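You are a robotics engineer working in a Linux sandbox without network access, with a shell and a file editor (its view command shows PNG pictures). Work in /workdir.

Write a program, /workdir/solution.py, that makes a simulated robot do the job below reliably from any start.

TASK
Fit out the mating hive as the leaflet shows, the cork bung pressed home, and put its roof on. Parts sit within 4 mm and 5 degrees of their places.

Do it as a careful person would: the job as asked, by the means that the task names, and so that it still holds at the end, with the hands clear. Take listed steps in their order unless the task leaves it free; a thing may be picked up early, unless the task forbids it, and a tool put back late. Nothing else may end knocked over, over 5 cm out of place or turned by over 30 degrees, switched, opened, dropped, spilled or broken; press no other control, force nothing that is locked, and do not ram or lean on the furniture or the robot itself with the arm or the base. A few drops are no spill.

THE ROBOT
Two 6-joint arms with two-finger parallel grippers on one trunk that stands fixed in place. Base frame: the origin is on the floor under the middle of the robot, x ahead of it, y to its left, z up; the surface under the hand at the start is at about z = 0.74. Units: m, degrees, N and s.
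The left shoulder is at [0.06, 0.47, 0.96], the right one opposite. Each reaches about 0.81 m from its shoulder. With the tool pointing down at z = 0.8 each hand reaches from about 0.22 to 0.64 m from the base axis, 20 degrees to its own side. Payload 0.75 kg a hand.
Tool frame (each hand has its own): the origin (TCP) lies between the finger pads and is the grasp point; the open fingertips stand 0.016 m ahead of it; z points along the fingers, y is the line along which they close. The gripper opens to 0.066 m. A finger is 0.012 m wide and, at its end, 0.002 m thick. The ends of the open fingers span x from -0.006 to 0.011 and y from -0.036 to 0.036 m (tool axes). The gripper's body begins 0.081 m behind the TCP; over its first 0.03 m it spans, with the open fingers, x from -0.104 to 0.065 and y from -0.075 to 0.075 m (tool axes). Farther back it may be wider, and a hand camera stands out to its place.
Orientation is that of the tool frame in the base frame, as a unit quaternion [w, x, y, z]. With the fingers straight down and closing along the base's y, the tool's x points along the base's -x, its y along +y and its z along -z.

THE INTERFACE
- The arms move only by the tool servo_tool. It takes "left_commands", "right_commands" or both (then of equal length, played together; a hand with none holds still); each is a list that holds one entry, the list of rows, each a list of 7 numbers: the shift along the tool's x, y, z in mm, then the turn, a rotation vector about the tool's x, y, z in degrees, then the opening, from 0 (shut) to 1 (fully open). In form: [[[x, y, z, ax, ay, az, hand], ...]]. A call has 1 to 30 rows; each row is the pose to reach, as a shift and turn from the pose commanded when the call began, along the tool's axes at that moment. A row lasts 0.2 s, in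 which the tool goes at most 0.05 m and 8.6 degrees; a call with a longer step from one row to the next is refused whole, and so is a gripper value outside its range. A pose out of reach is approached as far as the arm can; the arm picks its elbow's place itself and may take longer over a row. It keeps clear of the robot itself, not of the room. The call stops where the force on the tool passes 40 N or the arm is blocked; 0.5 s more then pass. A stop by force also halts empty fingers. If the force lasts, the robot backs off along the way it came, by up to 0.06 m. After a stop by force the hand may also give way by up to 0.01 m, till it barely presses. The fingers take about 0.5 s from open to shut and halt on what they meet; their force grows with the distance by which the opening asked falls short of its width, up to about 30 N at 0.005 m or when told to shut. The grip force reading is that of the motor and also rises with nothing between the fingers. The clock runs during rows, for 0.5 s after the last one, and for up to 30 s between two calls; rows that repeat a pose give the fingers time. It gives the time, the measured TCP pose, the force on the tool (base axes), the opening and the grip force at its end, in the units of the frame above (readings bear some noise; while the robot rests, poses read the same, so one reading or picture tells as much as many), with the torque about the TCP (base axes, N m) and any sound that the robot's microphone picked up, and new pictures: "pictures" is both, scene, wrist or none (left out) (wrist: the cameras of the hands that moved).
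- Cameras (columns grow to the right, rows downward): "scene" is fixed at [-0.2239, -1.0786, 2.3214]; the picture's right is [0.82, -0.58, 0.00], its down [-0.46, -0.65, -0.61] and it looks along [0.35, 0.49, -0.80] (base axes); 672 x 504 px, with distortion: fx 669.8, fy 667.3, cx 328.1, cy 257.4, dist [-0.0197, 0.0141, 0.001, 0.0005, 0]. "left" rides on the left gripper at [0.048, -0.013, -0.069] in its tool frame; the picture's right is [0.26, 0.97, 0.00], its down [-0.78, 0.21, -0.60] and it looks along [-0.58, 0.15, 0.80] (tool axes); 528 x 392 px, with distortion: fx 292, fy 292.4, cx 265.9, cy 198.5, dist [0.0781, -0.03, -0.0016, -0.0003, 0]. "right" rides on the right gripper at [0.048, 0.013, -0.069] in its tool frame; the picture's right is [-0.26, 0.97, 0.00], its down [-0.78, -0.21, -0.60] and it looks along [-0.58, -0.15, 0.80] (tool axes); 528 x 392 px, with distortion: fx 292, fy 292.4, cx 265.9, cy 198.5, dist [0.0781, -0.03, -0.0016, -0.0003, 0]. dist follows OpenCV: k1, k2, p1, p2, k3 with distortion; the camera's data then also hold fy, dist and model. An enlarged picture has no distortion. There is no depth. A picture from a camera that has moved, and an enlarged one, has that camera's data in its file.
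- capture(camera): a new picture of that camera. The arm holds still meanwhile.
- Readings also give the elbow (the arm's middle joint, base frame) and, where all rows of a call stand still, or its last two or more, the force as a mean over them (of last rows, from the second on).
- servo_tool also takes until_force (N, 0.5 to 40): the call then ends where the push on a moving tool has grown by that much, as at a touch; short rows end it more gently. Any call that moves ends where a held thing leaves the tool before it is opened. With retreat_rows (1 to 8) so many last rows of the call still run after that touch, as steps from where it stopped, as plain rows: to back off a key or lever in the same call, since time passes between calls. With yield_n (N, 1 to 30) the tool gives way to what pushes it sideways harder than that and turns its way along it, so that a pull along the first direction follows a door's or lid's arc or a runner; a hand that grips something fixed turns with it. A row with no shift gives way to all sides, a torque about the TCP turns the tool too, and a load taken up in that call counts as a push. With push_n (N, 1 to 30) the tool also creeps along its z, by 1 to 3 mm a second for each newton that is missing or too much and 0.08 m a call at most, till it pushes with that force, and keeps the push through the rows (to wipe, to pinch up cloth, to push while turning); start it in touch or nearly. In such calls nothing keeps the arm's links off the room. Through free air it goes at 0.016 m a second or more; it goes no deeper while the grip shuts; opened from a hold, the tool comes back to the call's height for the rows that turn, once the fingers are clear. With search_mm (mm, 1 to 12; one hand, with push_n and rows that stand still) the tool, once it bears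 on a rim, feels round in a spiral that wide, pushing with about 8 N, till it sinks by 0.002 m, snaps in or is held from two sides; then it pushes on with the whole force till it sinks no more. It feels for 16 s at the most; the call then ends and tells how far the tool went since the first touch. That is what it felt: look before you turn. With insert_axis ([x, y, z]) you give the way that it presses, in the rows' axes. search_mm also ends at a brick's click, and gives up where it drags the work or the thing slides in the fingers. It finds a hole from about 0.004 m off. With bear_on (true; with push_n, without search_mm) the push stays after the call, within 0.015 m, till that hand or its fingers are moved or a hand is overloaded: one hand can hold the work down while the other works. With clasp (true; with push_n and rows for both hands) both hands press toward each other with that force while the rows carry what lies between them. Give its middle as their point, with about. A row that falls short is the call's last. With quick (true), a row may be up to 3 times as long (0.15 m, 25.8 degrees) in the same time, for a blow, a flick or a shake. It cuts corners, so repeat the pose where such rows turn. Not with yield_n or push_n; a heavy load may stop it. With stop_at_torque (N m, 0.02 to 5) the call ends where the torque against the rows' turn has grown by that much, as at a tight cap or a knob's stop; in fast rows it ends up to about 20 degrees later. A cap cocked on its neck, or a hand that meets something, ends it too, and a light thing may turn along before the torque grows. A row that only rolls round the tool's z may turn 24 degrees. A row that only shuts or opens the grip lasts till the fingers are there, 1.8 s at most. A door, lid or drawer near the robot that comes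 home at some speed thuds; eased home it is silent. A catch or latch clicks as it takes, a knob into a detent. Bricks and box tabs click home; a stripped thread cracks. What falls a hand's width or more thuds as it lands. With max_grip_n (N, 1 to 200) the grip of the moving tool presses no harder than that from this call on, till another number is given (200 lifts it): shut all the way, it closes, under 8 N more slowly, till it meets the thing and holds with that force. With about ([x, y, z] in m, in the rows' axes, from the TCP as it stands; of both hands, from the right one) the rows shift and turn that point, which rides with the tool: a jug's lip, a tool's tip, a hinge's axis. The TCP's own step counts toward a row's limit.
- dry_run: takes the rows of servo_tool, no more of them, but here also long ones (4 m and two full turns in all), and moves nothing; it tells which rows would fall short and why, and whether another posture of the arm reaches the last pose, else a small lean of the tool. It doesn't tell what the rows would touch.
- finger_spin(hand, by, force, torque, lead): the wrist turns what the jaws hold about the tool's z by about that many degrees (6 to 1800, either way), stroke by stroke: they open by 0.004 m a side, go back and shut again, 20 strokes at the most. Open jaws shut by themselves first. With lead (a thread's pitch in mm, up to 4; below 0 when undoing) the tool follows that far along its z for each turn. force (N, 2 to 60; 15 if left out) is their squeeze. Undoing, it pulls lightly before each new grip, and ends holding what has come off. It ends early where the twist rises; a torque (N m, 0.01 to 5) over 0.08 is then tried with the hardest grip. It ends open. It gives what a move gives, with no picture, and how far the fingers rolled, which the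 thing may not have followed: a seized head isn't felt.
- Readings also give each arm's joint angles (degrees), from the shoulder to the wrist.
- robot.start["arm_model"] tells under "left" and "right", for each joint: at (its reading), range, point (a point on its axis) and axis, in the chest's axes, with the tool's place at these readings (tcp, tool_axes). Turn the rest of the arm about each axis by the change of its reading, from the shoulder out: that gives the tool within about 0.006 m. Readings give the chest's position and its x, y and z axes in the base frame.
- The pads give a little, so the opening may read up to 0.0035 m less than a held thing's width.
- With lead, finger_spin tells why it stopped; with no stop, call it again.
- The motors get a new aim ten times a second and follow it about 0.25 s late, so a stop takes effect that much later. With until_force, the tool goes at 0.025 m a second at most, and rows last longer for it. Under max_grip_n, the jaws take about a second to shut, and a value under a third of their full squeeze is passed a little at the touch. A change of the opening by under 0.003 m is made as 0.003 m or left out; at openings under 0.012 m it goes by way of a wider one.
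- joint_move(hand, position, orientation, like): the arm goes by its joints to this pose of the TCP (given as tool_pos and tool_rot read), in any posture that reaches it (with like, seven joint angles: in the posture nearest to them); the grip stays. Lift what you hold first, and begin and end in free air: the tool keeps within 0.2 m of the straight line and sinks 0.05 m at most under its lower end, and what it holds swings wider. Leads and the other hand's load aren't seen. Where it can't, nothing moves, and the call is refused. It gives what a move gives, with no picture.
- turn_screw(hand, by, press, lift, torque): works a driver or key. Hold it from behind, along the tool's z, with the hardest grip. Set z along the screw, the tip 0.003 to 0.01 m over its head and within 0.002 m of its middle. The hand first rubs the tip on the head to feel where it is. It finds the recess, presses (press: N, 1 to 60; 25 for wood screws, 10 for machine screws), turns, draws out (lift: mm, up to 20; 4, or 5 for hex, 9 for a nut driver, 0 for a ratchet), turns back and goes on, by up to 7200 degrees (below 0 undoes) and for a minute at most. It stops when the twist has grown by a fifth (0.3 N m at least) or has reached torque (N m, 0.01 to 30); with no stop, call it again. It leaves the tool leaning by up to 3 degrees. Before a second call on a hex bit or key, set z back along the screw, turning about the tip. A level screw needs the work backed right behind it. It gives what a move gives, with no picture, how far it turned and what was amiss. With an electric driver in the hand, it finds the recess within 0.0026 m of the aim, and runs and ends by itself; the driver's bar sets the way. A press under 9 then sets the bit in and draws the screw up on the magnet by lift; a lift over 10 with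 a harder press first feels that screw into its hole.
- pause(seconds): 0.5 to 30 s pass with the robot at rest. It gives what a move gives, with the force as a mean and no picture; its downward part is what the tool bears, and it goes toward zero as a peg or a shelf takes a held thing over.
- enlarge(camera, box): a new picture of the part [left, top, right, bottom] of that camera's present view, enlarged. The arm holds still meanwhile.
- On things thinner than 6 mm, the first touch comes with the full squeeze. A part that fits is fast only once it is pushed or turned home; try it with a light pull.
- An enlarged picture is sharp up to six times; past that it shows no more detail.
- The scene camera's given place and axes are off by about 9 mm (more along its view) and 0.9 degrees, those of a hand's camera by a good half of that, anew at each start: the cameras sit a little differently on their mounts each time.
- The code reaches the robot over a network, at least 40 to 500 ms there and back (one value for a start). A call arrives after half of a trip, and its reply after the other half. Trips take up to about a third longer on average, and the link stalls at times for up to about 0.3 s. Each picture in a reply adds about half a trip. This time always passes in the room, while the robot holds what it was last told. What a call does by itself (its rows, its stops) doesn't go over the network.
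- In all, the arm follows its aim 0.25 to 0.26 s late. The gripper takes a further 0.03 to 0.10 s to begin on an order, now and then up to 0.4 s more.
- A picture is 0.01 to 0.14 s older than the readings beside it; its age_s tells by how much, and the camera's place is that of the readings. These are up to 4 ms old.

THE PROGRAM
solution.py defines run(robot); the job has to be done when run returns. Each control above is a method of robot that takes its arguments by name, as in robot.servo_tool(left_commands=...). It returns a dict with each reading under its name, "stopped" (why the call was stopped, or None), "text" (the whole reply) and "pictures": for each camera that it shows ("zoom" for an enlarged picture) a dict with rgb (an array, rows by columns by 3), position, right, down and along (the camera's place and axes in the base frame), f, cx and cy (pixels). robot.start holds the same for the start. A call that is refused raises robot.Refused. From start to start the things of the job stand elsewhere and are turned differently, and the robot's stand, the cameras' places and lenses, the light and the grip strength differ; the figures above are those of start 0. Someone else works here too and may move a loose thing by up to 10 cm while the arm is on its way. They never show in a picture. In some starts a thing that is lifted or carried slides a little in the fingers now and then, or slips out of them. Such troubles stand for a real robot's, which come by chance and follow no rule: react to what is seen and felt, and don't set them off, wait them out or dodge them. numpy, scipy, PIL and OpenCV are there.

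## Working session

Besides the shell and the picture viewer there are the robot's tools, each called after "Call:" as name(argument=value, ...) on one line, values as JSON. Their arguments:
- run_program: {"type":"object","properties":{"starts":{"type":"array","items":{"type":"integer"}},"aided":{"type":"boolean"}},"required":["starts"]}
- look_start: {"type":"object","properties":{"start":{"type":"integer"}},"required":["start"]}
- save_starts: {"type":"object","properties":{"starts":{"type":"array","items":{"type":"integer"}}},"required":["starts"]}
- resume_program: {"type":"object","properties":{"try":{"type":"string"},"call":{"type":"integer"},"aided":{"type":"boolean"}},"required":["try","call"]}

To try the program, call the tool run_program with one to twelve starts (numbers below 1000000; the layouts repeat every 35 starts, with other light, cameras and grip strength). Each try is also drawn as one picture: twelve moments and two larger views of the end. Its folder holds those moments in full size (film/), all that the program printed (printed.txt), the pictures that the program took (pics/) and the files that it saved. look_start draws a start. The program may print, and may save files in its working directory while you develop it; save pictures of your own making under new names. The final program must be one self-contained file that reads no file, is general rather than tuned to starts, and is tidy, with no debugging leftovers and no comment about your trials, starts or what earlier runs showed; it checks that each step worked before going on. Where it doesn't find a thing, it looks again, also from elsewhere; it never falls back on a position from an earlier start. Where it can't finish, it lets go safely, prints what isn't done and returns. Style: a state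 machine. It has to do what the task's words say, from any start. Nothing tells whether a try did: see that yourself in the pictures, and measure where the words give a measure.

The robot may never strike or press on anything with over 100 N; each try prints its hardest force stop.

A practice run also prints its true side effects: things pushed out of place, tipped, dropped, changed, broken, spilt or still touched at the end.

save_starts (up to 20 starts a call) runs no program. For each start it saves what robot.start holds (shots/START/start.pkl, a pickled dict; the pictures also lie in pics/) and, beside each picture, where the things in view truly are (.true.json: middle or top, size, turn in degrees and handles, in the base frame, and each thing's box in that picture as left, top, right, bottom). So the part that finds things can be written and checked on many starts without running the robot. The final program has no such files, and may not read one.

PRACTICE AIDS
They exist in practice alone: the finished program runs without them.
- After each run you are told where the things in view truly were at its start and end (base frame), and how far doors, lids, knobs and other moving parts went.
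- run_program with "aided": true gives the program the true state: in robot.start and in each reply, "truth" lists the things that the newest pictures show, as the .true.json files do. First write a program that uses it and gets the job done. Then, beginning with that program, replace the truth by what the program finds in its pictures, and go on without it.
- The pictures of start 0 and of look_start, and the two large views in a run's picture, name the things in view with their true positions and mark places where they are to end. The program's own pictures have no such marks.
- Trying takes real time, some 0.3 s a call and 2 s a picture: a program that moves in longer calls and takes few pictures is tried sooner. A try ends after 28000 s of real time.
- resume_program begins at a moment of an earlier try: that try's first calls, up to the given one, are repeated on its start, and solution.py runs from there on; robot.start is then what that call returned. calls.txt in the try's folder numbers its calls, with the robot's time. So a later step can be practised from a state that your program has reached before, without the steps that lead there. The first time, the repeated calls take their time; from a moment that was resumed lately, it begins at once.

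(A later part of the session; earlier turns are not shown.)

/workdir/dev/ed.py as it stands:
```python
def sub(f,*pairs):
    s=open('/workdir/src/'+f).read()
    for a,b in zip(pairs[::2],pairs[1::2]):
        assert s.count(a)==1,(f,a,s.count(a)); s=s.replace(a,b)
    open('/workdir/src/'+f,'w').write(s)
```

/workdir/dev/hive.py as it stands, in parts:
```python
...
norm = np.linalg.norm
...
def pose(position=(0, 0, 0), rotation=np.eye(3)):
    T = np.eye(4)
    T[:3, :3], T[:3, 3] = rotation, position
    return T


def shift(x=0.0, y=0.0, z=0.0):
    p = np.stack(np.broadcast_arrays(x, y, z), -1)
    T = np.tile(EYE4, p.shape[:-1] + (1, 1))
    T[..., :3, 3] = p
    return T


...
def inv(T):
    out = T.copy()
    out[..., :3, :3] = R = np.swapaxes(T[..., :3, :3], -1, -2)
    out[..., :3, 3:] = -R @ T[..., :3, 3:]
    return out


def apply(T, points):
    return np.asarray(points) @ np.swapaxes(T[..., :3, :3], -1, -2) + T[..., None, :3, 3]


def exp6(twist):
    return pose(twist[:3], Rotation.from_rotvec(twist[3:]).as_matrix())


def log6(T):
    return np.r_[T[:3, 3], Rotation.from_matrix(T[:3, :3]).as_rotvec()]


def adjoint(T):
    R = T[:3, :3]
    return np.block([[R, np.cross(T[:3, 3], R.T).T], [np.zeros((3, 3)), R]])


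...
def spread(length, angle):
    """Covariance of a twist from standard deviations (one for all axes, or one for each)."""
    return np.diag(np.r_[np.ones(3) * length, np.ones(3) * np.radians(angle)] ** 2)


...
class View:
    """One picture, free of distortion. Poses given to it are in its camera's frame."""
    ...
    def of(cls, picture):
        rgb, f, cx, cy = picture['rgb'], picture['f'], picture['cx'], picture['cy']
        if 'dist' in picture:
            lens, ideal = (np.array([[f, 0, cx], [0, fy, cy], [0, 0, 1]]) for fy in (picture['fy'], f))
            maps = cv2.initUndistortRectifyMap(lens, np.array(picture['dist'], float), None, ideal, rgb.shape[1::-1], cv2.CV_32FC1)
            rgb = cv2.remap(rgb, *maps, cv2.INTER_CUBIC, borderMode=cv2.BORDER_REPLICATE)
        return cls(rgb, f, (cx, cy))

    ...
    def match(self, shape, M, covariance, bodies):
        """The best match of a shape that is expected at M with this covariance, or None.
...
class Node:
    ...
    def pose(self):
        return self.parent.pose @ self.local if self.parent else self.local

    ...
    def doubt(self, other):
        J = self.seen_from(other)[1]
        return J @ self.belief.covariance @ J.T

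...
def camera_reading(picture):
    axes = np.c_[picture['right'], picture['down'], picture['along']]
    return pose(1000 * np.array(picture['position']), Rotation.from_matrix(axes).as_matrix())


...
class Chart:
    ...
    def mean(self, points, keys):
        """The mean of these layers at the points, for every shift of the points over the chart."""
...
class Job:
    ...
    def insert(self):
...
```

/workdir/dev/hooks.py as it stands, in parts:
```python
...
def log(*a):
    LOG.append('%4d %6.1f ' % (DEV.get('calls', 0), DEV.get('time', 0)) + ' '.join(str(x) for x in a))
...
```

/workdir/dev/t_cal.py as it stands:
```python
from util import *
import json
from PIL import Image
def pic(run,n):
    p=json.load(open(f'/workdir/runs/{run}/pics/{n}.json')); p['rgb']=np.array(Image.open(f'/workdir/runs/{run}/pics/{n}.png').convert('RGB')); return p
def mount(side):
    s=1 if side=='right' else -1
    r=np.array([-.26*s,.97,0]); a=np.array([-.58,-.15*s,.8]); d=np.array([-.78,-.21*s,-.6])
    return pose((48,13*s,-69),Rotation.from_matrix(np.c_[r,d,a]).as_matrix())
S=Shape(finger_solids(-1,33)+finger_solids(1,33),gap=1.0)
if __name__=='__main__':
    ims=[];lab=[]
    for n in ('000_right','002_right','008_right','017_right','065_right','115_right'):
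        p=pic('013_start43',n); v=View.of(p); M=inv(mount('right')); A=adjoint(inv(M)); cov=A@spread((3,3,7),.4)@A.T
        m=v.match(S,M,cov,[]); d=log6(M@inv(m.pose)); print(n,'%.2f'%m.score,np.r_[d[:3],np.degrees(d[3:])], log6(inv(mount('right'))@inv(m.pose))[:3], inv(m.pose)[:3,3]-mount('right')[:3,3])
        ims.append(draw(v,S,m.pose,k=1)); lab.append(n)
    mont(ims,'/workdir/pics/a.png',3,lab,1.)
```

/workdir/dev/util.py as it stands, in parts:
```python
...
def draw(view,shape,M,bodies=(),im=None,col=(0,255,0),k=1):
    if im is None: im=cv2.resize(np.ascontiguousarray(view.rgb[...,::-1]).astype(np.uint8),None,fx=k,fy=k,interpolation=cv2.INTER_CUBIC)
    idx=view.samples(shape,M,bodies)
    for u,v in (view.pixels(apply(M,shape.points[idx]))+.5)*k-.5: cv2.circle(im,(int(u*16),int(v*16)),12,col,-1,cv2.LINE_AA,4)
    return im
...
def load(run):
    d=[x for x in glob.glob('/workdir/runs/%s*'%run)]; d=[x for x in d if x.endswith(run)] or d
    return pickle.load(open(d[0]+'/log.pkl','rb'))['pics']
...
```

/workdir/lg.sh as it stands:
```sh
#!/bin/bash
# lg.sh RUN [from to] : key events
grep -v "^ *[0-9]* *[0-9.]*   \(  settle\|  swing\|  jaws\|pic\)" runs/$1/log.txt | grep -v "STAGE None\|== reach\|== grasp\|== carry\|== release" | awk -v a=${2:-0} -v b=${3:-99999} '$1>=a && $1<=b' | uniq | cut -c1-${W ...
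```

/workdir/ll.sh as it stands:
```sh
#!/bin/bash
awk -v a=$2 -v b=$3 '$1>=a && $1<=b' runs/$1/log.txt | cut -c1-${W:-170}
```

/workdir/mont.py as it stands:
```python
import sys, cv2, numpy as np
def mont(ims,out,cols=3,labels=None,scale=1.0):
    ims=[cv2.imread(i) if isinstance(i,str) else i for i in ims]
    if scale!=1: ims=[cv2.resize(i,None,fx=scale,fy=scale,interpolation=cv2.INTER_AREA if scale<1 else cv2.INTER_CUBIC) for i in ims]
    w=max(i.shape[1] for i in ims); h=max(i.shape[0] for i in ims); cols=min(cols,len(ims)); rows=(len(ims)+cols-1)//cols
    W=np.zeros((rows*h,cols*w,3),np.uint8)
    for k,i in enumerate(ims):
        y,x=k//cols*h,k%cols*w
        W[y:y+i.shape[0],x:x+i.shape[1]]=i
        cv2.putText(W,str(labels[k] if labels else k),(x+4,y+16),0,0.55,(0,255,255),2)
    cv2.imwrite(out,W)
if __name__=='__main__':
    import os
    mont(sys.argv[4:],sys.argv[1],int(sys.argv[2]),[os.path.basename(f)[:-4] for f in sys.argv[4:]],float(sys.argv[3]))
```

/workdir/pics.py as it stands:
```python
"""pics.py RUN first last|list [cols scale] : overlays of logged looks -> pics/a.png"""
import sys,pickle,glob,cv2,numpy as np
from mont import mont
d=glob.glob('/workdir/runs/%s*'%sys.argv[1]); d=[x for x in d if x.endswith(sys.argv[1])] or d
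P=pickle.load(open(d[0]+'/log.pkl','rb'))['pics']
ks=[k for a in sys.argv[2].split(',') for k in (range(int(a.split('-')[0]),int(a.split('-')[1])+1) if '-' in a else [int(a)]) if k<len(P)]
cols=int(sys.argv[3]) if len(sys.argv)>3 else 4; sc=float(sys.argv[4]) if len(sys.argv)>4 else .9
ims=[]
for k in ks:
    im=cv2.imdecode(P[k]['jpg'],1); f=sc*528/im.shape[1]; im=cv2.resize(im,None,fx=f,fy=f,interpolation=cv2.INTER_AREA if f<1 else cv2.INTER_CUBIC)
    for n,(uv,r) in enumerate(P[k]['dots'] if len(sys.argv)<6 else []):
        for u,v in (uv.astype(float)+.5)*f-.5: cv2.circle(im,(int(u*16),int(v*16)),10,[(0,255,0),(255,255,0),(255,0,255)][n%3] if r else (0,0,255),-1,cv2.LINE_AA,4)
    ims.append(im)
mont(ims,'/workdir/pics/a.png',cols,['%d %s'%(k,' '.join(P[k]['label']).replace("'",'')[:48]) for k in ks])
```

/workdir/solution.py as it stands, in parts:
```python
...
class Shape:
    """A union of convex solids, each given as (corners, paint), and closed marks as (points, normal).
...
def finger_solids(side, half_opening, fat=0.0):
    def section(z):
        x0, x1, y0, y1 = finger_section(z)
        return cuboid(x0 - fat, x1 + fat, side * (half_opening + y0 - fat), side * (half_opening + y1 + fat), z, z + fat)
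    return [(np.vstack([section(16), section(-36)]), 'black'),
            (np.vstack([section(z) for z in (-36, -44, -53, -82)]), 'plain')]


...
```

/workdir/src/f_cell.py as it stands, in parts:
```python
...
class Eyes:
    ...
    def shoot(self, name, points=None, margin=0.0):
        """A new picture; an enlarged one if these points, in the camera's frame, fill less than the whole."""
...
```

```bash
cd /workdir/dev && cat > t_cal2.py <<'EOF'
from t_cal import *
for s in (43,10,3,7,5):
    st=pickle.load(open(f'/workdir/shots/{s}/start.pkl','rb'))
    for side in('left','right'):
        p=st['pictures'][side]; v=View.of(p); w,x,y,z=st[side+'_tool_rot']
        T=pose(1000*np.array(st[side+'_tool_pos']),Rotation.from_quat([x,y,z,w]).as_matrix()); mt=inv(T)@camera_reading(p)
        M=inv(mt);A=adjoint(mt); cov=A@spread((3,3,7),.4)@A.T
        m=v.match(S,M,cov,[]); c=inv(m.pose)
        d=log6(inv(mount(side))@mt); e=log6(inv(mount(side))@c)
        print(s,side,'given',mt[:3,3],np.degrees(d[3:]),'fit',c[:3,3],np.degrees(e[3:]),'%.2f'%m.score,p['f'],p['cx'],p['cy'])
EOF
python3 t_cal2.py
```

```text
43 left given [ 47.42 -13.   -69.85] [0.06 0.08 0.22] fit [ 48.87 -13.3  -64.67] [0.13 0.18 0.13] 0.78 292.0 265.9 198.5
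43 right given [ 48.02  12.   -70.14] [ 0.09 -0.12 -0.18] fit [ 43.72  14.32 -70.46] [ 0.13 -0.21  0.01] 0.74 292.0 265.9 198.5
10 left given [ 48.29 -12.2  -69.84] [0.06 0.06 0.14] fit [ 44.94 -12.82 -67.47] [ 0.14 -0.15  0.5 ] 0.76 292.0 265.9 198.5
10 right given [ 46.6   13.43 -70.43] [ 0.16 -0.17 -0.18] fit [ 42.11  11.13 -66.28] [ 0.26 -0.19  0.04] 0.83 292.0 265.9 198.5
3 left given [ 48.42 -12.8  -70.24] [0.15 0.07 0.18] fit [ 44.82 -14.71 -68.82] [ 0.08 -0.08 -0.36] 0.76 292.0 265.9 198.5
3 right given [ 48.39  13.73 -70.12] [ 0.1  -0.06 -0.14] fit [ 45.56  12.11 -74.03] [ 0.2  -0.16 -0.29] 0.75 292.0 265.9 198.5
7 left given [ 46.14 -12.12 -67.86] [0.11 0.08 0.25] fit [ 57.07 -15.27 -74.71] [-0.09 -0.02  0.01] 0.81 292.0 265.9 198.5
7 right given [ 47.44  11.71 -70.17] [ 0.14 -0.04 -0.2 ] fit [ 40.73  14.14 -55.24] [ 0.24 -0.13 -0.11] 0.84 292.0 265.9 198.5
5 left given [ 47.73 -12.3  -69.75] [0.02 0.13 0.21] fit [ 43.89 -11.38 -71.52] [-0.12  0.19  0.2 ] 0.76 292.0 265.9 198.5
5 right given [ 46.93  12.81 -69.58] [ 0.08  0.   -0.07] fit [ 47.    12.13 -68.89] [-0.09 -0.16  0.13] 0.77 292.0 265.9 198.5
```

```bash
cd /workdir/dev && cat > t_cal2.py <<'EOF'
from t_cal import *
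for s in (43,10,3,7,5,0,1,2,4,6,8):
    st=pickle.load(open(f'/workdir/shots/{s}/start.pkl','rb'))
    print(s, st['left_opening'], st['right_opening'])
st=pickle.load(open(f'/workdir/shots/43/start.pkl','rb'))
side='right'; w,x,y,z=st[side+'_tool_rot']
T=pose(1000*np.array(st[side+'_tool_pos']),Rotation.from_quat([x,y,z,w]).as_matrix()); mt=inv(T)@camera_reading(st['pictures'][side])
ims=[]
for n in ('000_right','002_right','008_right'):
  for op in (65,66,67):
    S=Shape(finger_solids(-1,op/2)+finger_solids(1,op/2),gap=1.0)
    v=View.of(pic('013_start43',n)); M=inv(mt);A=adjoint(mt); cov=A@spread((3,3,7),.4)@A.T
    m=v.match(S,M,cov,[]); c=inv(m.pose); print(n,op,'%.2f'%m.score,deg:=log6(inv(mt)@c)[:3],c[:3,3])
EOF
python3 t_cal2.py; grep -n "calibrate" -A8 /workdir/runs/013_start43/solution.py | sed -n 1,12p
```

```text
43 0.0659 0.0659
10 0.0659 0.0659
3 0.0661 0.0661
7 0.066 0.066
5 0.0659 0.0659
0 0.066 0.066
1 0.0661 0.0661
2 0.066 0.066
4 0.066 0.066
6 0.066 0.066
8 0.066 0.066
000_right 65 0.73 [3.28 2.61 3.63] [ 43.06  14.08 -68.78]
000_right 66 0.74 [3.35 3.06 1.87] [ 43.72  14.32 -70.46]
000_right 67 0.72 [0.33 1.34 8.05] [ 42.25  10.8  -64.48]
002_right 65 0.73 [3.3  2.58 3.66] [ 43.06  14.09 -68.73]
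002_right 66 0.73 [3.36 3.03 1.9 ] [ 43.72  14.33 -70.42]
002_right 67 0.72 [0.36 1.37 8.05] [ 42.22  10.82 -64.5 ]
008_right 65 0.80 [3.17 2.47 3.66] [ 43.19  13.99 -68.67]
008_right 66 0.80 [3.23 2.88 1.93] [ 43.85  14.23 -70.31]
008_right 67 0.80 [3.28 3.27 0.26] [ 44.49  14.46 -71.87]
1142:    def calibrate(self, arm):
1143-        """Find how a hand's camera sits, from its open fingers."""
1144-        shape = Shape([solid for side in (-1, 1) for solid in finger_solids(side, arm.opening / 2)], gap=1)
1145-        match = self.shoot(arm.side).match(shape, inv(arm.camera.local), arm.tool.doubt(arm.camera), [])
1146-        if match and match.score > 0.65:
1147-            self.accept(arm.side, arm.tool, shape, match)
1148-            return True
1149-        return False
1150-
--
1652:            self.eyes.calibrate(arm)
1653-        self.finder.survey()
```

```bash
cd /workdir/dev && cat > t_cal2.py <<'EOF'
from t_cal import *
st=pickle.load(open(f'/workdir/shots/43/start.pkl','rb'))
side='right'; w,x,y,z=st[side+'_tool_rot']
T=pose(1000*np.array(st[side+'_tool_pos']),Rotation.from_quat([x,y,z,w]).as_matrix()); mt=inv(T)@camera_reading(st['pictures'][side])
ims=[]
for op in (66,67):
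    S=Shape(finger_solids(-1,op/2)+finger_solids(1,op/2),gap=1.0)
    v=View.of(pic('013_start43','002_right')); M=inv(mt);A=adjoint(mt); cov=A@spread((3,3,7),.4)@A.T
    m=v.match(S,M,cov,[]); ims.append(draw(v,S,m.pose,k=1.5))
mont(ims,'/workdir/pics/a.png',2,['a','b'],1.)
EOF
python3 t_cal2.py
```

```text
(no output)
```

View /workdir/pics/a.png

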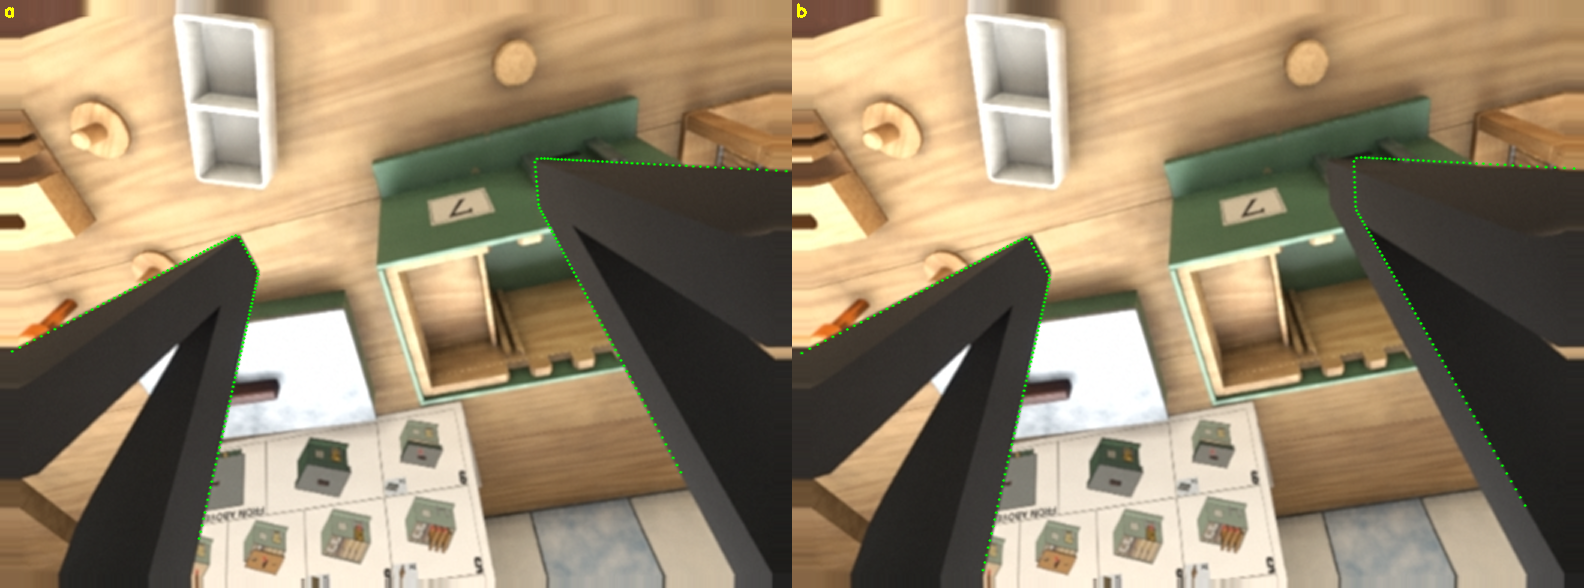

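```bash
cd /workdir/dev && cat > t_cal3.py <<'EOF'
from t_cal import *
import os
S=Shape(finger_solids(-1,33)+finger_solids(1,33),gap=1.0)
rng=np.random.default_rng(0)
def fit(v,side,level):
    mt=mount(side)@shift(*rng.normal(0,1,3)); M=inv(mt);A=adjoint(mt); cov=A@spread((3,3,7),.4)@A.T
    w=View(np.maximum(v.rgb,level),v.focal,v.centre) if level else v
    m=w.match(S,M,cov,[]); return m.score,inv(m.pose)[:3,3]
out={l:[] for l in (0,60,80,100)}
for run in sorted(glob.glob('/workdir/runs/012*')):
    run=os.path.basename(run)
    for side in('left','right'):
        names=[os.path.basename(f)[:-5] for f in sorted(glob.glob(f'/workdir/runs/{run}/pics/*_{side}.json'))][1:]
        vs=[View.of(pic(run,n)) for n in names]
        R={l:[fit(v,side,l) for v in vs] for l in out}
        med=np.median([p for l in R for s,p in R[l]],0)
        for l in out: out[l]+=[(s,norm(p-med)) for s,p in R[l]]
        print(run,side,med,' | '.join(' '.join('%.2f/%.1f'%(s,norm(p-med)) for s,p in R[l]) for l in (0,80)))
for l in out:
    a=np.array(out[l]); print(l,len(a),'score',a[:,0].mean().round(2),a[:,0].min().round(2),'dev',np.percentile(a[:,1],[50,90,100]),'bad',a[a[:,1]>1.5])
EOF
python3 t_cal3.py
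```

```text
012_start35 left [ 41.   -13.64 -63.65] 0.79/0.3 0.77/0.0 0.77/0.2 | 0.74/0.1 0.70/0.0 0.69/0.2
012_start35 right [ 49.9   13.93 -67.98] 0.75/0.2 0.80/0.4 0.82/0.3 0.76/0.1 | 0.53/0.6 0.72/0.1 0.71/0.2 0.65/0.2
012_start36 left [ 45.72 -16.61 -64.11] 0.80/0.5 0.70/0.3 0.73/0.1 | 0.77/0.0 0.62/0.1 0.68/0.0
012_start36 right [ 42.94  15.39 -64.76] 0.81/0.1 0.82/0.1 0.77/0.1 0.71/0.1 | 0.79/0.0 0.74/0.1 0.69/0.1 0.56/0.2
012_start38 left [ 47.82 -14.87 -73.59] 0.81/0.5 0.77/0.0 0.78/0.1 | 0.69/0.1 0.64/0.3 0.70/0.2
012_start38 right [ 57.04   9.85 -73.38] 0.83/0.2 0.82/0.0 0.83/0.2 0.80/0.0 | 0.72/0.2 0.79/0.3 0.70/0.1 0.63/0.2
012_start40 left [ 46.92  -7.5  -66.02] 0.81/0.2 0.83/0.2 0.84/0.2 | 0.53/0.4 0.71/0.1 0.69/0.0
012_start40 right [ 46.15  15.66 -67.61] 0.78/0.4 0.82/0.3 0.79/0.2 0.79/0.2 | 0.71/0.3 0.81/0.1 0.72/0.4 0.70/0.1
012_start41 left [ 48.4  -12.61 -72.4 ] 0.77/0.2 0.74/0.0 0.76/0.2 | 0.72/0.2 0.65/0.1 0.71/0.2
012_start41 right [ 54.82   8.35 -77.62] 0.74/0.3 0.81/0.3 0.76/0.1 0.74/0.1 | 0.68/0.1 0.80/0.0 0.73/0.1 0.64/0.2
012_start42 left [ 43.01 -11.06 -61.08] 0.84/0.3 0.78/0.2 0.82/0.3 | 0.77/0.1 0.56/0.1 0.72/0.1
012_start42 right [ 43.87  16.24 -67.31] 0.80/0.2 0.81/0.2 0.77/0.1 0.73/0.0 | 0.75/0.1 0.76/0.2 0.71/0.1 0.57/0.2
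012_start44 left [ 51.98 -11.3  -60.34] 0.83/0.2 0.77/0.2 0.79/0.1 | 0.77/0.2 0.53/1.3 0.54/0.4
012_start44 right [ 45.03  11.59 -69.04] 0.83/0.1 0.81/0.1 0.78/0.1 0.72/0.0 | 0.79/0.2 0.79/0.1 0.74/0.1 0.60/0.2
012_start45 left [ 38.85 -12.1  -61.03] 0.77/0.2 0.76/0.1 0.74/0.2 | 0.70/0.2 0.71/0.1 0.67/0.1
012_start45 right [ 46.53  19.55 -69.37] 0.78/0.4 0.80/0.5 0.77/0.3 0.75/0.2 | 0.62/0.4 0.71/0.2 0.70/0.3 0.57/0.2
012_start48 left [ 53.59 -12.12 -76.91] 0.77/0.0 0.79/0.1 0.78/0.2 | 0.74/0.1 0.78/0.1 0.77/0.0
012_start48 right [ 45.57   8.17 -71.07] 0.75/0.1 0.81/0.1 0.77/0.1 0.77/0.1 | 0.73/0.3 0.82/0.1 0.76/0.0 0.76/0.1
012_start49 left [ 47.08 -12.94 -67.  ] 0.80/0.2 0.72/0.2 0.75/0.1 | 0.68/0.1 0.57/0.2 0.63/0.1
012_start49 right [ 51.86  16.86 -77.85] 0.76/0.5 0.78/0.7 0.80/0.3 0.73/0.3 | 0.52/0.8 0.69/0.2 0.65/0.3 0.56/0.4
012_start52 left [ 44.01 -15.89 -62.2 ] 0.83/0.2 0.83/0.1 0.81/0.2 | 0.72/0.3 0.67/0.1 0.70/0.1
012_start52 right [ 38.91   7.03 -59.3 ] 0.78/0.4 0.79/0.4 0.77/0.3 0.80/0.4 | 0.73/0.4 0.79/0.1 0.72/0.1 0.74/0.1
012_start54 left [ 45.29 -11.55 -67.35] 0.76/0.1 0.75/0.3 0.76/0.1 | 0.72/0.5 0.74/0.1 0.74/0.2
012_start54 right [ 43.02  13.18 -61.92] 0.79/0.3 0.80/0.3 0.77/0.2 0.76/0.2 | 0.65/0.2 0.70/0.0 0.59/0.1 0.59/0.0
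0 84 score 0.78 0.7 dev [0.18 0.38 0.73] bad []
60 84 score 0.76 0.66 dev [0.15 0.28 0.61] bad []
80 84 score 0.69 0.52 dev [0.14 0.37 1.26] bad []
100 84 score 0.64 0.43 dev [0.36 0.75 1.48] bad []
```

```bash
cd /workdir/dev && cat > t_cal4.py <<'EOF'
from t_cal import *
S=Shape(finger_solids(-1,33)+finger_solids(1,33),gap=1.0)
rng=np.random.default_rng(0)
def fit(w,side,truth=None):
    mt=mount(side)@shift(*rng.normal(0,1,3)) if truth is None else truth@exp6(np.r_[rng.normal(0,(3.5,3.5,7.5)),np.radians(rng.normal(0,.35,3))])
    M=inv(mt);A=adjoint(mt); cov=A@spread((3,3,7),.4)@A.T
    m=w.match(S,M,cov,[]); return m.score,inv(m.pose)
out={l:[] for l in (0,65)}
for s in list(range(20))+[43]:
    st=pickle.load(open(f'/workdir/shots/{s}/start.pkl','rb'))
    for side in('left','right'):
        v=View.of(st['pictures'][side]); W={l:View(np.maximum(v.rgb,l),v.focal,v.centre) for l in out}
        truth=max((fit(W[65],side) for _ in range(3)),key=lambda r:r[0])[1]
        for l in out:
            for _ in range(6):
                sc,c=fit(W[l],side,truth); out[l].append((s,sc,norm((c-truth)[:3,3])))
for l in out:
    a=np.array(out[l]); print(l,len(a),'score',np.percentile(a[a[:,2]<2,1],[0,10,50]),'dev',np.percentile(a[:,2],[50,90]),'bad\n',a[a[:,2]>2])
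EOF
python3 t_cal4.py
```

```text
0 252 score [0.73 0.75 0.79] dev [0.54 1.07] bad
 [[ 1.    0.59  8.59]
 [10.    0.61 11.04]
 [11.    0.61  5.79]
 [11.    0.61  3.4 ]]
65 252 score [0.54 0.69 0.76] dev [0.46 0.91] bad
 [[ 2.    0.66  2.06]
 [ 5.    0.53  4.07]
 [ 9.    0.54  4.97]
 [16.    0.48  4.34]]
```

```bash
cd /workdir/dev && cat > t_cal4.py <<'EOF'
from t_cal import *
S=Shape(finger_solids(-1,33)+finger_solids(1,33),gap=1.0)
rng=np.random.default_rng(0)
def fit(w,side,truth=None):
    mt=mount(side)@shift(*rng.normal(0,1,3)) if truth is None else truth@exp6(np.r_[rng.normal(0,(3.5,3.5,7.5)),np.radians(rng.normal(0,.35,3))])
    M=inv(mt);A=adjoint(mt); cov=A@spread((3,3,7),.4)@A.T
    m=max((w.match(S,shift(z=d)@M,cov,[]) for d in (-8,0,8)),key=lambda m:m.score); return m.score,inv(m.pose)
out={l:[] for l in (55,)}
for s in list(range(20))+[43]:
    st=pickle.load(open(f'/workdir/shots/{s}/start.pkl','rb'))
    for side in('left','right'):
        v=View.of(st['pictures'][side]); W={l:View(np.maximum(v.rgb,l),v.focal,v.centre) for l in out}
        truth=max((fit(W[55],side) for _ in range(2)),key=lambda r:r[0])[1]
        for l in out:
            for _ in range(8):
                sc,c=fit(W[l],side,truth); out[l].append((s,sc,norm(apply(inv(c)@truth,apply(inv(truth),(0,0,12)))-apply(inv(truth),(0,0,12)))))
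for l in out:
    a=np.array(out[l]); print(l,len(a),'score',np.percentile(a[a[:,2]<1.5,1],[0,10,50]),'dev',np.percentile(a[:,2],[50,90]),'bad\n',a[a[:,2]>1.5])
EOF
time python3 t_cal4.py
```

```text
55 336 score [0.61 0.73 0.79] dev [0.11 0.22] bad
 []
real	1m24.375s
user	1m24.388s
sys	0m0.288s
```

```bash
cd /workdir && W=175 ./ll.sh 013_start43 196 232 | grep -v "pic.*box"; python3 - <<'EOF'
import pickle,numpy as np
h=pickle.load(open('/workdir/runs/013_start43/log.pkl','rb'))['history']
for c,t in h:
    if 196<=c<=232 or c in (276,277,372,373):
        e=[x for x in t if x['name']=='queen excluder']; b=[x for x in t if x['name']=='hive box']
        if e and b: print(c,e[0]['centre'],e[0]['yaw'],e[0]['tilt'],b[0]['centre'],b[0]['yaw'],b[0]['tilt'])
EOF
```

```text
 196  318.3   lower 24.5 True at [ 0.1 -1.3 25.9 -0.2 -0.4 -0.1] 
 197  319.4     settle right miss 0.6 
 198  319.4   pic 53 left excluder True 0.66/6 0.66/0 len 529 moved [-0.3  0.2  0.2  0.2  0.1  0.2] vs truth [ 1.4  0.4 -0.4] tilt 1/0
 199  319.4   pic 54 right excluder True 0.71/2 0.70/0 len 293 moved [ 0. -0.  0.  0. -0.  0.] vs truth [ 1.  -0.9 -0.8] tilt 1/0
 203  325.4     settle right miss 0.5 
 204  327.0   lower 11.5 True at [ 0.6  0.1 12.5  0.1 -0.1 -0.3] 
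 205  328.5   lower -1.5 False at [ 2.  -0.8  4.6 -0.4 -0.4 -0. ] 
 206  328.5   pic 55 left excluder True 0.61/4 0.62/7 len 444 moved [-0.3 -0.5 -0.   1.   0.6 -0.1] vs truth [ 1.8  1.1 -0.4] tilt 1/1
 207  328.5   pic 56 right excluder True 0.72/1 0.72/0 len 293 moved [ 0.1  0.1  0.2 -0.  -0.1  0.1] vs truth [ 1.6 -0.  -0.8] tilt 1/1
 209  332.6     settle right miss 0.7 
 210  332.6   pic 57 left excluder True 0.64/3 0.64/1 len 526 moved [-0.2  0.2  0.1 -0.3  0.  -0. ] vs truth [ 1.8  1.4 -0.2] tilt 0/0
 211  332.6   pic 58 right excluder True 0.71/1 0.70/0 len 291 moved [ 0.  -0.   0.  -0.  -0.1  0. ] vs truth [ 2.  -0.2 -0.6] tilt 0/1
 214  337.7     settle right miss 0.5 
 215  339.3   lower 11.5 True at [ 0.1 -0.2 11.1  0.1 -0.2 -0.1] 
 216  340.9   lower -1.5 False at [ 2.  -0.8  5.7 -0.5 -0.4  0. ] 
 217  340.9   pic 59 left excluder True 0.58/1 0.58/0 len 472 moved [ 0.2 -0.4 -0.3  0.2 -0.3  0.1] vs truth [ 2.6  2.3 -0.7] tilt 0/1
 218  340.9   pic 60 right excluder True 0.70/8 0.75/6 len 326 moved [-0.2  0.2  0.   0.1  0.5 -0.3] vs truth [ 2.2  0.4 -0.3] tilt 0/0
 220  344.8     settle right miss 1.6 
 221  344.8   pic 61 left excluder True 0.65/5 0.66/0 len 521 moved [-0.2  0.2 -0.1  0.1  0.2  0.1] vs truth [ 2.4  1.2 -0.2] tilt 0/0
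 222  344.8   pic 62 right excluder True 0.71/1 0.70/0 len 291 moved [ 0.1 -0.   0.1  0.  -0.   0. ] vs truth [2.3 0.2 0.2] tilt 0/0
 223  347.5     settle right miss 0.8 
 223  347.5     settle right miss 0.8 
 224  347.5   pic 63 left excluder True 0.64/3 0.66/1 len 521 moved [-0.1  0.1  0.   0.   0.1  0. ] vs truth [2.5 2.1 0.3] tilt 0/0
 225  347.5   pic 64 right excluder True 0.70/0 0.70/1 len 291 moved [ 0. -0.  0.  0. -0. -0.] vs truth [ 2.2  0.5 -0.8] tilt 0/0
 229  353.8     settle right miss 1.0 
 230  355.3   lower 11.5 True at [ 1.1  0.  11.4 -0.   0.1 -0.2] 
 231  356.9   lower -1.5 False at [ 2.7 -1.   5.1 -0.6 -0.3  0.1] 
 232  356.9   pic 65 left excluder True 0.59/2 0.58/0 len 461 moved [ 0.1 -0.8  0.   0.7 -0.4  0.1] vs truth [ 3.1  2.4 -0.5] tilt 0/1
196 [0.494, -0.081, 0.835] 90.0 1 [0.479, -0.057, 0.805] -91.0 0
197 [0.493, -0.081, 0.832] 90.0 1 [0.479, -0.057, 0.805] -91.0 0
198 [0.493, -0.081, 0.832] 90.0 1 [0.479, -0.057, 0.805] -91.0 0
199 [0.493, -0.081, 0.832] 90.0 1 [0.479, -0.057, 0.805] -91.0 0
200 [0.493, -0.08, 0.831] 90.0 1 [0.479, -0.057, 0.805] -91.0 0
201 [0.493, -0.08, 0.831] 89.0 1 [0.479, -0.057, 0.805] -91.0 0
202 [0.494, -0.081, 0.832] 89.0 1 [0.479, -0.057, 0.805] -91.0 0
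203 [0.493, -0.081, 0.831] 89.0 1 [0.479, -0.057, 0.805] -91.0 0
204 [0.493, -0.081, 0.822] 89.0 1 [0.479, -0.057, 0.805] -91.0 0
205 [0.494, -0.08, 0.814] 89.0 1 [0.479, -0.057, 0.805] -91.0 0
206 [0.494, -0.08, 0.814] 89.0 1 [0.479, -0.057, 0.805] -91.0 0
207 [0.494, -0.08, 0.814] 89.0 1 [0.479, -0.057, 0.805] -91.0 0
208 [0.492, -0.082, 0.829] 89.0 0 [0.478, -0.058, 0.805] -91.0 0
209 [0.493, -0.082, 0.832] 90.0 0 [0.478, -0.058, 0.805] -91.0 0
210 [0.493, -0.082, 0.832] 90.0 0 [0.478, -0.058, 0.805] -91.0 0
211 [0.493, -0.081, 0.833] 90.0 0 [0.478, -0.058, 0.805] -91.0 0
212 [0.494, -0.081, 0.833] 90.0 1 [0.478, -0.058, 0.805] -91.0 0
213 [0.494, -0.081, 0.832] 90.0 1 [0.478, -0.058, 0.805] -91.0 0
214 [0.493, -0.082, 0.83] 89.0 0 [0.478, -0.058, 0.805] -91.0 0
215 [0.493, -0.082, 0.82] 89.0 0 [0.478, -0.058, 0.805] -91.0 0
216 [0.494, -0.08, 0.815] 89.0 0 [0.478, -0.058, 0.805] -91.0 0
217 [0.494, -0.08, 0.815] 89.0 0 [0.478, -0.058, 0.805] -91.0 0
218 [0.494, -0.08, 0.814] 89.0 0 [0.478, -0.058, 0.805] -91.0 0
219 [0.492, -0.082, 0.829] 89.0 0 [0.478, -0.058, 0.805] -91.0 0
220 [0.492, -0.082, 0.83] 89.0 0 [0.478, -0.058, 0.805] -91.0 0
221 [0.492, -0.082, 0.83] 89.0 0 [0.478, -0.058, 0.805] -91.0 0
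222 [0.492, -0.082, 0.83] 89.0 0 [0.478, -0.058, 0.805] -91.0 0
223 [0.493, -0.082, 0.831] 90.0 0 [0.478, -0.058, 0.805] -91.0 0
224 [0.493, -0.082, 0.831] 90.0 0 [0.478, -0.058, 0.805] -91.0 0
225 [0.493, -0.082, 0.832] 90.0 0 [0.478, -0.058, 0.805] -91.0 0
226 [0.494, -0.081, 0.832] 90.0 1 [0.478, -0.058, 0.805] -90.0 0
227 [0.493, -0.082, 0.832] 90.0 1 [0.478, -0.058, 0.805] -90.0 0
228 [0.493, -0.082, 0.831] 90.0 1 [0.478, -0.058, 0.805] -90.0 0
229 [0.493, -0.082, 0.831] 89.0 1 [0.478, -0.058, 0.805] -90.0 0
230 [0.492, -0.082, 0.821] 90.0 1 [0.478, -0.058, 0.805] -90.0 0
231 [0.494, -0.08, 0.815] 90.0 0 [0.478, -0.058, 0.805] -90.0 0
232 [0.494, -0.08, 0.815] 90.0 0 [0.478, -0.058, 0.805] -90.0 0
276 [0.493, -0.083, 0.817] 90.0 0 [0.477, -0.061, 0.805] -90.0 0
277 [0.493, -0.083, 0.816] 90.0 0 [0.477, -0.061, 0.805] -90.0 0
372 [0.495, -0.083, 0.82] 91.0 0 [0.479, -0.062, 0.805] -89.0 0
373 [0.495, -0.083, 0.82] 91.0 0 [0.479, -0.062, 0.805] -89.0 0
```

```bash
cd /workdir && python3 - <<'EOF'
import sys; sys.path.insert(0,'/workdir/dev')
from ed import sub
sub('f_cell.py','''        match = self.shoot(arm.side).match(shape, inv(arm.camera.local), arm.tool.doubt(arm.camera), [])
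        if match and match.score > 0.65:
''','''        view, doubt = self.shoot(arm.side), arm.tool.doubt(arm.camera)
        silhouette = View(np.maximum(view.rgb, 55), view.focal, view.centre)
        matches = [silhouette.match(shape, shift(z=depth) @ inv(arm.camera.local), doubt, []) for depth in (-8, 0, 8)]
        match = max(filter(None, matches), key=lambda match: match.score, default=None)
        if match and match.score > 0.62:
''')
EOF
W=150 ./lg.sh 013_start10 | sed -n 1,200p | grep -v "lower.*True" | head -90
```

```text
   1    0.0 calibrate left True 0.76/2 [-1.5  1.   3.9  0.1 -0.2  0.3] 
   2    0.0 calibrate right True 0.83/2 [-1.1  1.4  6.4  0.1 -0.   0.2] 
   7    9.7 unknown []
  14    9.7 PLAN feeder 1.5 R35>box 
  14    9.7 PLAN feeder inf NONE 
  14    9.7 PLAN feeder 0.2 R12>box 
  14    9.7 PLAN feeder 1.5 R35>box 
  14    9.7 PLAN feeder 7.4 R12>(350,-20) R24>box 
  14    9.7 STAGE (array([420., -60.]), ['cork']) (14.7s)
  14    9.7 PLAN feeder inf NONE 
  14    9.7 PLAN cork 0.0 R0>(430,-560) 
  27   48.7   in hand [ 0.5 -0.1 -0.1 -0.  -0.2  0. ] 
  28   54.8 == insert cork 
  38   67.4 RELEASED cork off [ 0.   0.2  0.   0.  -0.  -0. ] 
  38   67.4 PLAN feeder 0.2 R12>box 
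  38   67.4 PLAN feeder 1.0 R24>box 
  38   67.4 PLAN feeder inf NONE 
  38   67.4 PLAN feeder 1.5 R35>box 
  38   67.4 PLAN feeder 7.4 R12>(350,-40) R24>box 
  38   67.4 STAGE (array([420., -60.]), []) (12.0s)
  46   94.6 == drag box 
  52  105.1 RELEASED box off [-0.1  0.5  0.1 -0.   0.1 -0.1] 
  52  105.1 PLAN feeder 0.3 R12>box 
  65  124.9   in hand [-1.  -0.1 -0.6 -0.1  0.   0.1] 
  68  143.8 == insert feeder 
  98  178.4 RELEASED feeder off [-0.1 -1.4 -0.1  0.2  0.1  0. ] 
  98  178.4 PLAN float 0.6 R24>feeder 
 109  197.5   in hand [-0.4 -0.1 -1.6  0.3  0.1 -0.2] 
 112  215.6 == insert float 
 136  243.0 RELEASED float off [ 0.7  0.8  0.5  0.   0.  -0. ] 
 136  243.0 PLAN float 0.2 R12>feeder 
 148  262.7   in hand [ 0.3 -0.  -0.4 -0.1 -0.1 -0. ] 
 150  271.9 == insert float 
 165  290.0 RELEASED float off [-1.7 -1.1  0.6  0.1  0.  -0. ] 
 165  290.0 PLAN excluder 4.9 L35>box 
 181  317.3   in hand [-4.5  2.9  2.9  1.  -0.4  0.5] 
 181  317.3 PLAN excluder 3.6 L35>box 
 186  342.2 == insert excluder 
 218  380.1 RELEASED excluder off [-0.1  0.9  0.5  0.1  0.1 -0.2] 
 218  380.1 PLAN frame 1.3 L24>box 
 229  405.4   in hand [ 1.3  0.6 -0.7 -0.9  2.2  0.9] 
 232  421.9 == insert frame 
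 271  468.3 RELEASED frame off [ 0.2 -0.3  0.8  0.   0.3  0.1] 
 271  468.3 PLAN frame 1.3 L24>box 
 282  489.6   in hand [ 1.1  0.5 -3.4 -0.4  1.7 -0.1] 
 284  496.4 == insert frame 
 306  524.5   lower 11.5 False at [-1.3  1.  17.9  0.7  0.4 -0.2] 
 315  534.8   lower 11.5 False at [-0.5  0.7 16.7  0.7  0.4  0.2] 
 323  543.2   lower 11.5 False at [-0.4  0.4 16.3  0.3  0.2  0.1] 
 331  551.4   lower 11.5 False at [-1.   0.5 17.1  0.3  0.  -0. ] 
 341  562.9   lower 11.5 False at [-0.7  1.2 17.   0.3  0.3 -0.6] 
 350  572.7   lower 11.5 False at [-0.6 -0.  16.6  0.4  0.1 -0.1] 
 362  585.8   lower 11.5 False at [-1.2  1.1 15.7  0.4  0.3 -0.1] 
 364  585.8 == recover frame Stuck('the frame does not go in')
 366  592.1 PLAN frame 0.0 L22>box 
 369  604.7 == insert frame 
 403  645.2 RELEASED frame off [-0.5  0.4  0.4  0.2 -0.5 -0.4] 
 403  645.2 PLAN frame 4.0 L24>box 
 414  664.0   in hand [-6.8  1.3  0.9 -0.9  4.5 -1.4] 
 414  664.0 PLAN frame 4.2 L29>box 
 416  671.0 == insert frame 
 453  716.2   lower 11.5 False at [ 0.3 -0.3 14.6  0.1 -0.2  0.1] 
 462  726.7   lower 11.5 False at [-0.2  0.4 15.   0.5  0.1  0.4] 
 475  742.0   lower -1.5 False at [-0.7  1.   5.4  0.6 -0.   0.2] 
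 490  758.7   lower 11.5 False at [-2.7  0.9 17.   0.4  0.4  0.1] 
 497  766.4   lower 11.5 False at [-2.1  2.  16.9  0.2  0.4  0.3] 
 506  776.2   lower 11.5 False at [-0.8 -0.2 16.3  0.3 -0.   0.1] 
 515  785.6   lower 11.5 False at [-0.8  1.9 16.1  0.5 -0.1 -0.2] 
 517  785.6 == recover frame Stuck('the frame does not go in')
 519  791.7 PLAN frame 12.6 L33>stand L12>box (4.4s)
 521  803.9 == insert frame 
 552  841.2 RELEASED frame off [ 0.6  0.7 -0.1  0.2 -0.5 -0.3] 
 552  841.2 PLAN frame 3.6 L12>box 
 563  866.8   in hand [ 0.5  0.6 -2.5 -0.5  0.9 -0.3] 
 566  884.8 == insert frame 
 595  919.2 RELEASED frame off [-0.3  5.2 10.9  1.2  0.3 -1.1] 
 595  919.2 PLAN frame 1.6 R0>box 
 606  945.2   in hand [ -0.9   1.6  -0.7 -10.5   0.8   0.4] 
 606  945.2 PLAN frame 2.1 R11>box 
 608  954.2 == insert frame 
 651 1004.5 RELEASED frame off [-0.8 -0.5  0.3 -0.3  0.6  0.2] 
 651 1004.5 PLAN slide 8.8 R35>block R4>box (3.0s)
 662 1031.0 STOPPED servo_tool stopped in row 1 (right hand): the force on the tool passed its limit at 40 N (the readings are from after the stop); t
 662 1031.0 == recover slide Stopped('stopped in row 1 (right hand): the force on the tool passed its limit at 40 N (the readings are from after the s
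 663 1033.4 PLAN slide 8.7 R35>block R4>box (3.1s)
 663 1033.4 PLAN slide 8.7 R35>block R4>box (3.0s)
 665 1041.6 PLAN slide inf NONE (2.1s)
 665 1041.6 == give_up slide no way to move the slide 
 665 1041.6 == finish slide 
```

```bash
cd /workdir && W=165 ./ll.sh 013_start10 272 325 | grep "pic\|lower\|hand"
```

```text
 273  476.3   pic 70 left stand True 0.66/3 0.66/2 len 982 moved [ 0.6  0.3 -0.4  0.2 -0.2 -0.2] vs truth [2.8 2.3 0.2] tilt 0/0
 273  476.3   pic 70 left frame True 0.78/1 0.78/0 len 552 moved [-0.8  0.  -0.1  0.1 -0.   0. ] vs truth [ 2.9  1.9 -0.8] tilt 0/0
 275  478.6   pic 71 left frame True 0.74/0 0.69/0 len 620 moved [ 0.   0.1 -0.1  0.1 -0.1 -0. ] vs truth [ 3.   1.9 -0.9] tilt 0/0
 282  489.6   pic 72 left frame True 0.55/11 0.57/4 len 535 moved [-0.8 -2.4  2.  -1.7  0.4  0.3] vs truth [-0.9  2.   1.5] tilt 0/2
 282  489.6   in hand [ 1.1  0.5 -3.4 -0.4  1.7 -0.1] 
 286  497.8   pic 73 right box True 0.75/0 0.75/0 len 1571 moved [ 0.2  0.3  0.1  0.  -0.  -0. ] vs truth [ 0.7 -0.4 -0. ] tilt 0/0
 286  497.8   pic 73 right frame True 0.65/6 0.51/6 len 1055 moved [ 1.3 -1.7  1.1 -1.  -0.3 -0.4] vs truth [-0.3  5.   2.5] tilt 1/1
 287  497.8   pic 74 left box True 0.73/3 0.73/1 len 1382 moved [ 1.3  0.1 -0.  -0.  -0.2  0. ] vs truth [ 0.8 -0.5  0. ] tilt 0/0
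 287  497.8   pic 74 left frame True 0.57/2 0.59/0 len 561 moved [-0.   0.2  0.3  0.1 -0.   0.1] vs truth [-1.9  4.3  2.7] tilt 1/1
 290  502.0   pic 75 right box True 0.76/1 0.76/0 len 1494 moved [-0.  -0.1 -0.2 -0.  -0.  -0. ] vs truth [ 0.7 -0.5 -0. ] tilt 0/0
 290  502.0   pic 75 right frame True 0.64/1 0.65/1 len 1069 moved [ 0.  -0.2  0.1 -0.   0.1  0.1] vs truth [-0.3  4.   2.4] tilt 3/0
 291  502.0   pic 76 left box True 0.74/1 0.74/0 len 1324 moved [ 0.2 -0.1 -0.1 -0.  -0.  -0. ] vs truth [ 0.7 -0.5 -0. ] tilt 0/0
 291  502.0   pic 76 left frame True 0.56/0 0.54/5 len 556 moved [ 0.  0.  0.  0. -0.  0.] vs truth [-1.3  3.6  2.9] tilt 3/0
 298  512.5   lower 100.5 True at [-0.7  0.1 97.4  0.1  0.1 -0.1] 
 301  518.5   lower 24.5 True at [-0.2  0.9 23.  -0.3 -0.  -0. ] 
 302  518.5   pic 77 right box True 0.74/0 0.73/0 len 1385 moved [ 0.   0.1  0.1  0.  -0.   0. ] vs truth [ 0.7 -0.5 -0. ] tilt 0/0
 302  518.5   pic 77 right frame True 0.62/6 0.69/0 len 507 moved [ 0.   0.5 -0.9 -0.1  0.  -0. ] vs truth [-0.4  4.7  1. ] tilt 2/0
 303  518.5   pic 78 left box True 0.66/9 0.65/6 len 659 moved [-0.2 -0.8 -0.6 -0.2  0.2 -0.1] vs truth [ 0.7 -0.5 -0. ] tilt 0/0
 303  518.5   pic 78 left frame True 0.62/1 0.62/0 len 555 moved [ 0. -0.  0.  0.  0.  0.] vs truth [-1.8  3.5  2.5] tilt 2/0
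 306  524.5   lower 11.5 False at [-1.3  1.  17.9  0.7  0.4 -0.2] 
 307  524.5   pic 79 right box True 0.74/2 0.75/0 len 1358 moved [ 0.1 -0.1 -0.1 -0.  -0.   0. ] vs truth [-0.3 -0.5 -0. ] tilt 0/0
 307  524.5   pic 79 right frame True 0.67/1 0.72/2 len 461 moved [ 0.3 -0.1 -0.6 -0.7 -0.2 -0. ] vs truth [-0.3  5.   1.2] tilt 3/0
 308  524.5   pic 80 left box True 0.66/6 0.65/1 len 679 moved [ 0.4 -0.6 -0.2 -0.   0.   0. ] vs truth [-0.2 -0.5 -0. ] tilt 0/0
 308  524.5   pic 80 left frame True 0.57/2 0.60/0 len 553 moved [-0.  -0.1  0.   0.2 -0.2  0.1] vs truth [-1.5  4.6  1.9] tilt 3/0
 310  527.6   pic 81 right box True 0.75/1 0.75/0 len 1385 moved [-0.  0.  0.  0. -0.  0.] vs truth [-0.2 -0.5 -0. ] tilt 0/0
 310  527.6   pic 81 right frame True 0.67/1 0.71/1 len 532 moved [-0.1 -0.  -0.   0.1 -0.   0. ] vs truth [-0.7  4.7  0.2] tilt 3/0
 311  527.6   pic 82 left box True 0.68/2 0.67/1 len 695 moved [ 0.1 -0.3 -0.1 -0.  -0.  -0. ] vs truth [-0.2 -0.5 -0.1] tilt 0/0
 311  527.6   pic 82 left frame True 0.62/1 0.62/0 len 566 moved [-0.  -0.   0.   0.1 -0.   0. ] vs truth [-1.8  4.   1.6] tilt 3/0
 315  534.8   lower 11.5 False at [-0.5  0.7 16.7  0.7  0.4  0.2] 
 316  534.8   pic 83 right box True 0.74/3 0.75/0 len 1327 moved [ 0.1 -0.3 -0.2 -0.   0.   0. ] vs truth [-0.2  0.4 -0.1] tilt 0/0
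 316  534.8   pic 83 right frame True 0.67/0 0.71/3 len 466 moved [ 0.  -0.2  0.1 -0.6 -0.  -0.1] vs truth [-0.8  5.2  0.8] tilt 4/1
 317  534.8   pic 84 left box True 0.66/8 0.66/2 len 683 moved [ 0.4 -0.7 -0.2 -0.1  0.   0. ] vs truth [-0.2  0.4 -0.1] tilt 0/0
 317  534.8   pic 84 left frame True 0.59/3 0.63/0 len 556 moved [-0.  -0.4 -0.2  0.2 -0.2  0.1] vs truth [-1.7  5.1  0.9] tilt 4/0
 320  539.0   pic 85 right box True 0.74/1 0.74/0 len 1345 moved [-0.1 -0.1 -0.   0.  -0.   0. ] vs truth [-0.2  0.4 -0.1] tilt 0/0
 320  539.0   pic 85 right frame True 0.66/0 0.72/0 len 519 moved [-0.   0.1 -0.1  0.   0.   0. ] vs truth [-0.6  5.2  0.8] tilt 3/0
 321  539.0   pic 86 left box True 0.65/1 0.64/1 len 676 moved [ 0.1 -0.3  0.1 -0.   0.   0. ] vs truth [-0.2  0.4 -0.1] tilt 0/0
 321  539.0   pic 86 left frame True 0.57/1 0.62/3 len 566 moved [-0.   0.   0.   0.1 -0.   0. ] vs truth [-1.6  5.   1.3] tilt 3/0
 323  543.2   lower 11.5 False at [-0.4  0.4 16.3  0.3  0.2  0.1] 
 324  543.2   pic 87 right box True 0.75/3 0.76/0 len 1315 moved [ 0.1 -0.2 -0.1 -0.  -0.   0. ] vs truth [-0.2  0.3 -0.1] tilt 0/0
 324  543.2   pic 87 right frame True 0.68/1 0.67/0 len 476 moved [-0.1 -0.2  0.6 -0.1  0.3 -0.2] vs truth [-0.8  6.3  0.8] tilt 4/1
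 325  543.2   pic 88 left box True 0.67/4 0.66/1 len 691 moved [ 0.3 -0.4  0.  -0.   0.   0. ] vs truth [-0.2  0.3 -0.1] tilt 0/0
 325  543.2   pic 88 left frame True 0.58/4 0.65/3 len 558 moved [ 0.1 -0.1 -0.2  0.2 -0.3  0.1] vs truth [-1.9  6.   1.4] tilt 4/1
```

```bash
cd /workdir && python3 pics.py 013_start10 71,72,73,74,75,77 3 1.0
```

```text
(no output)
```

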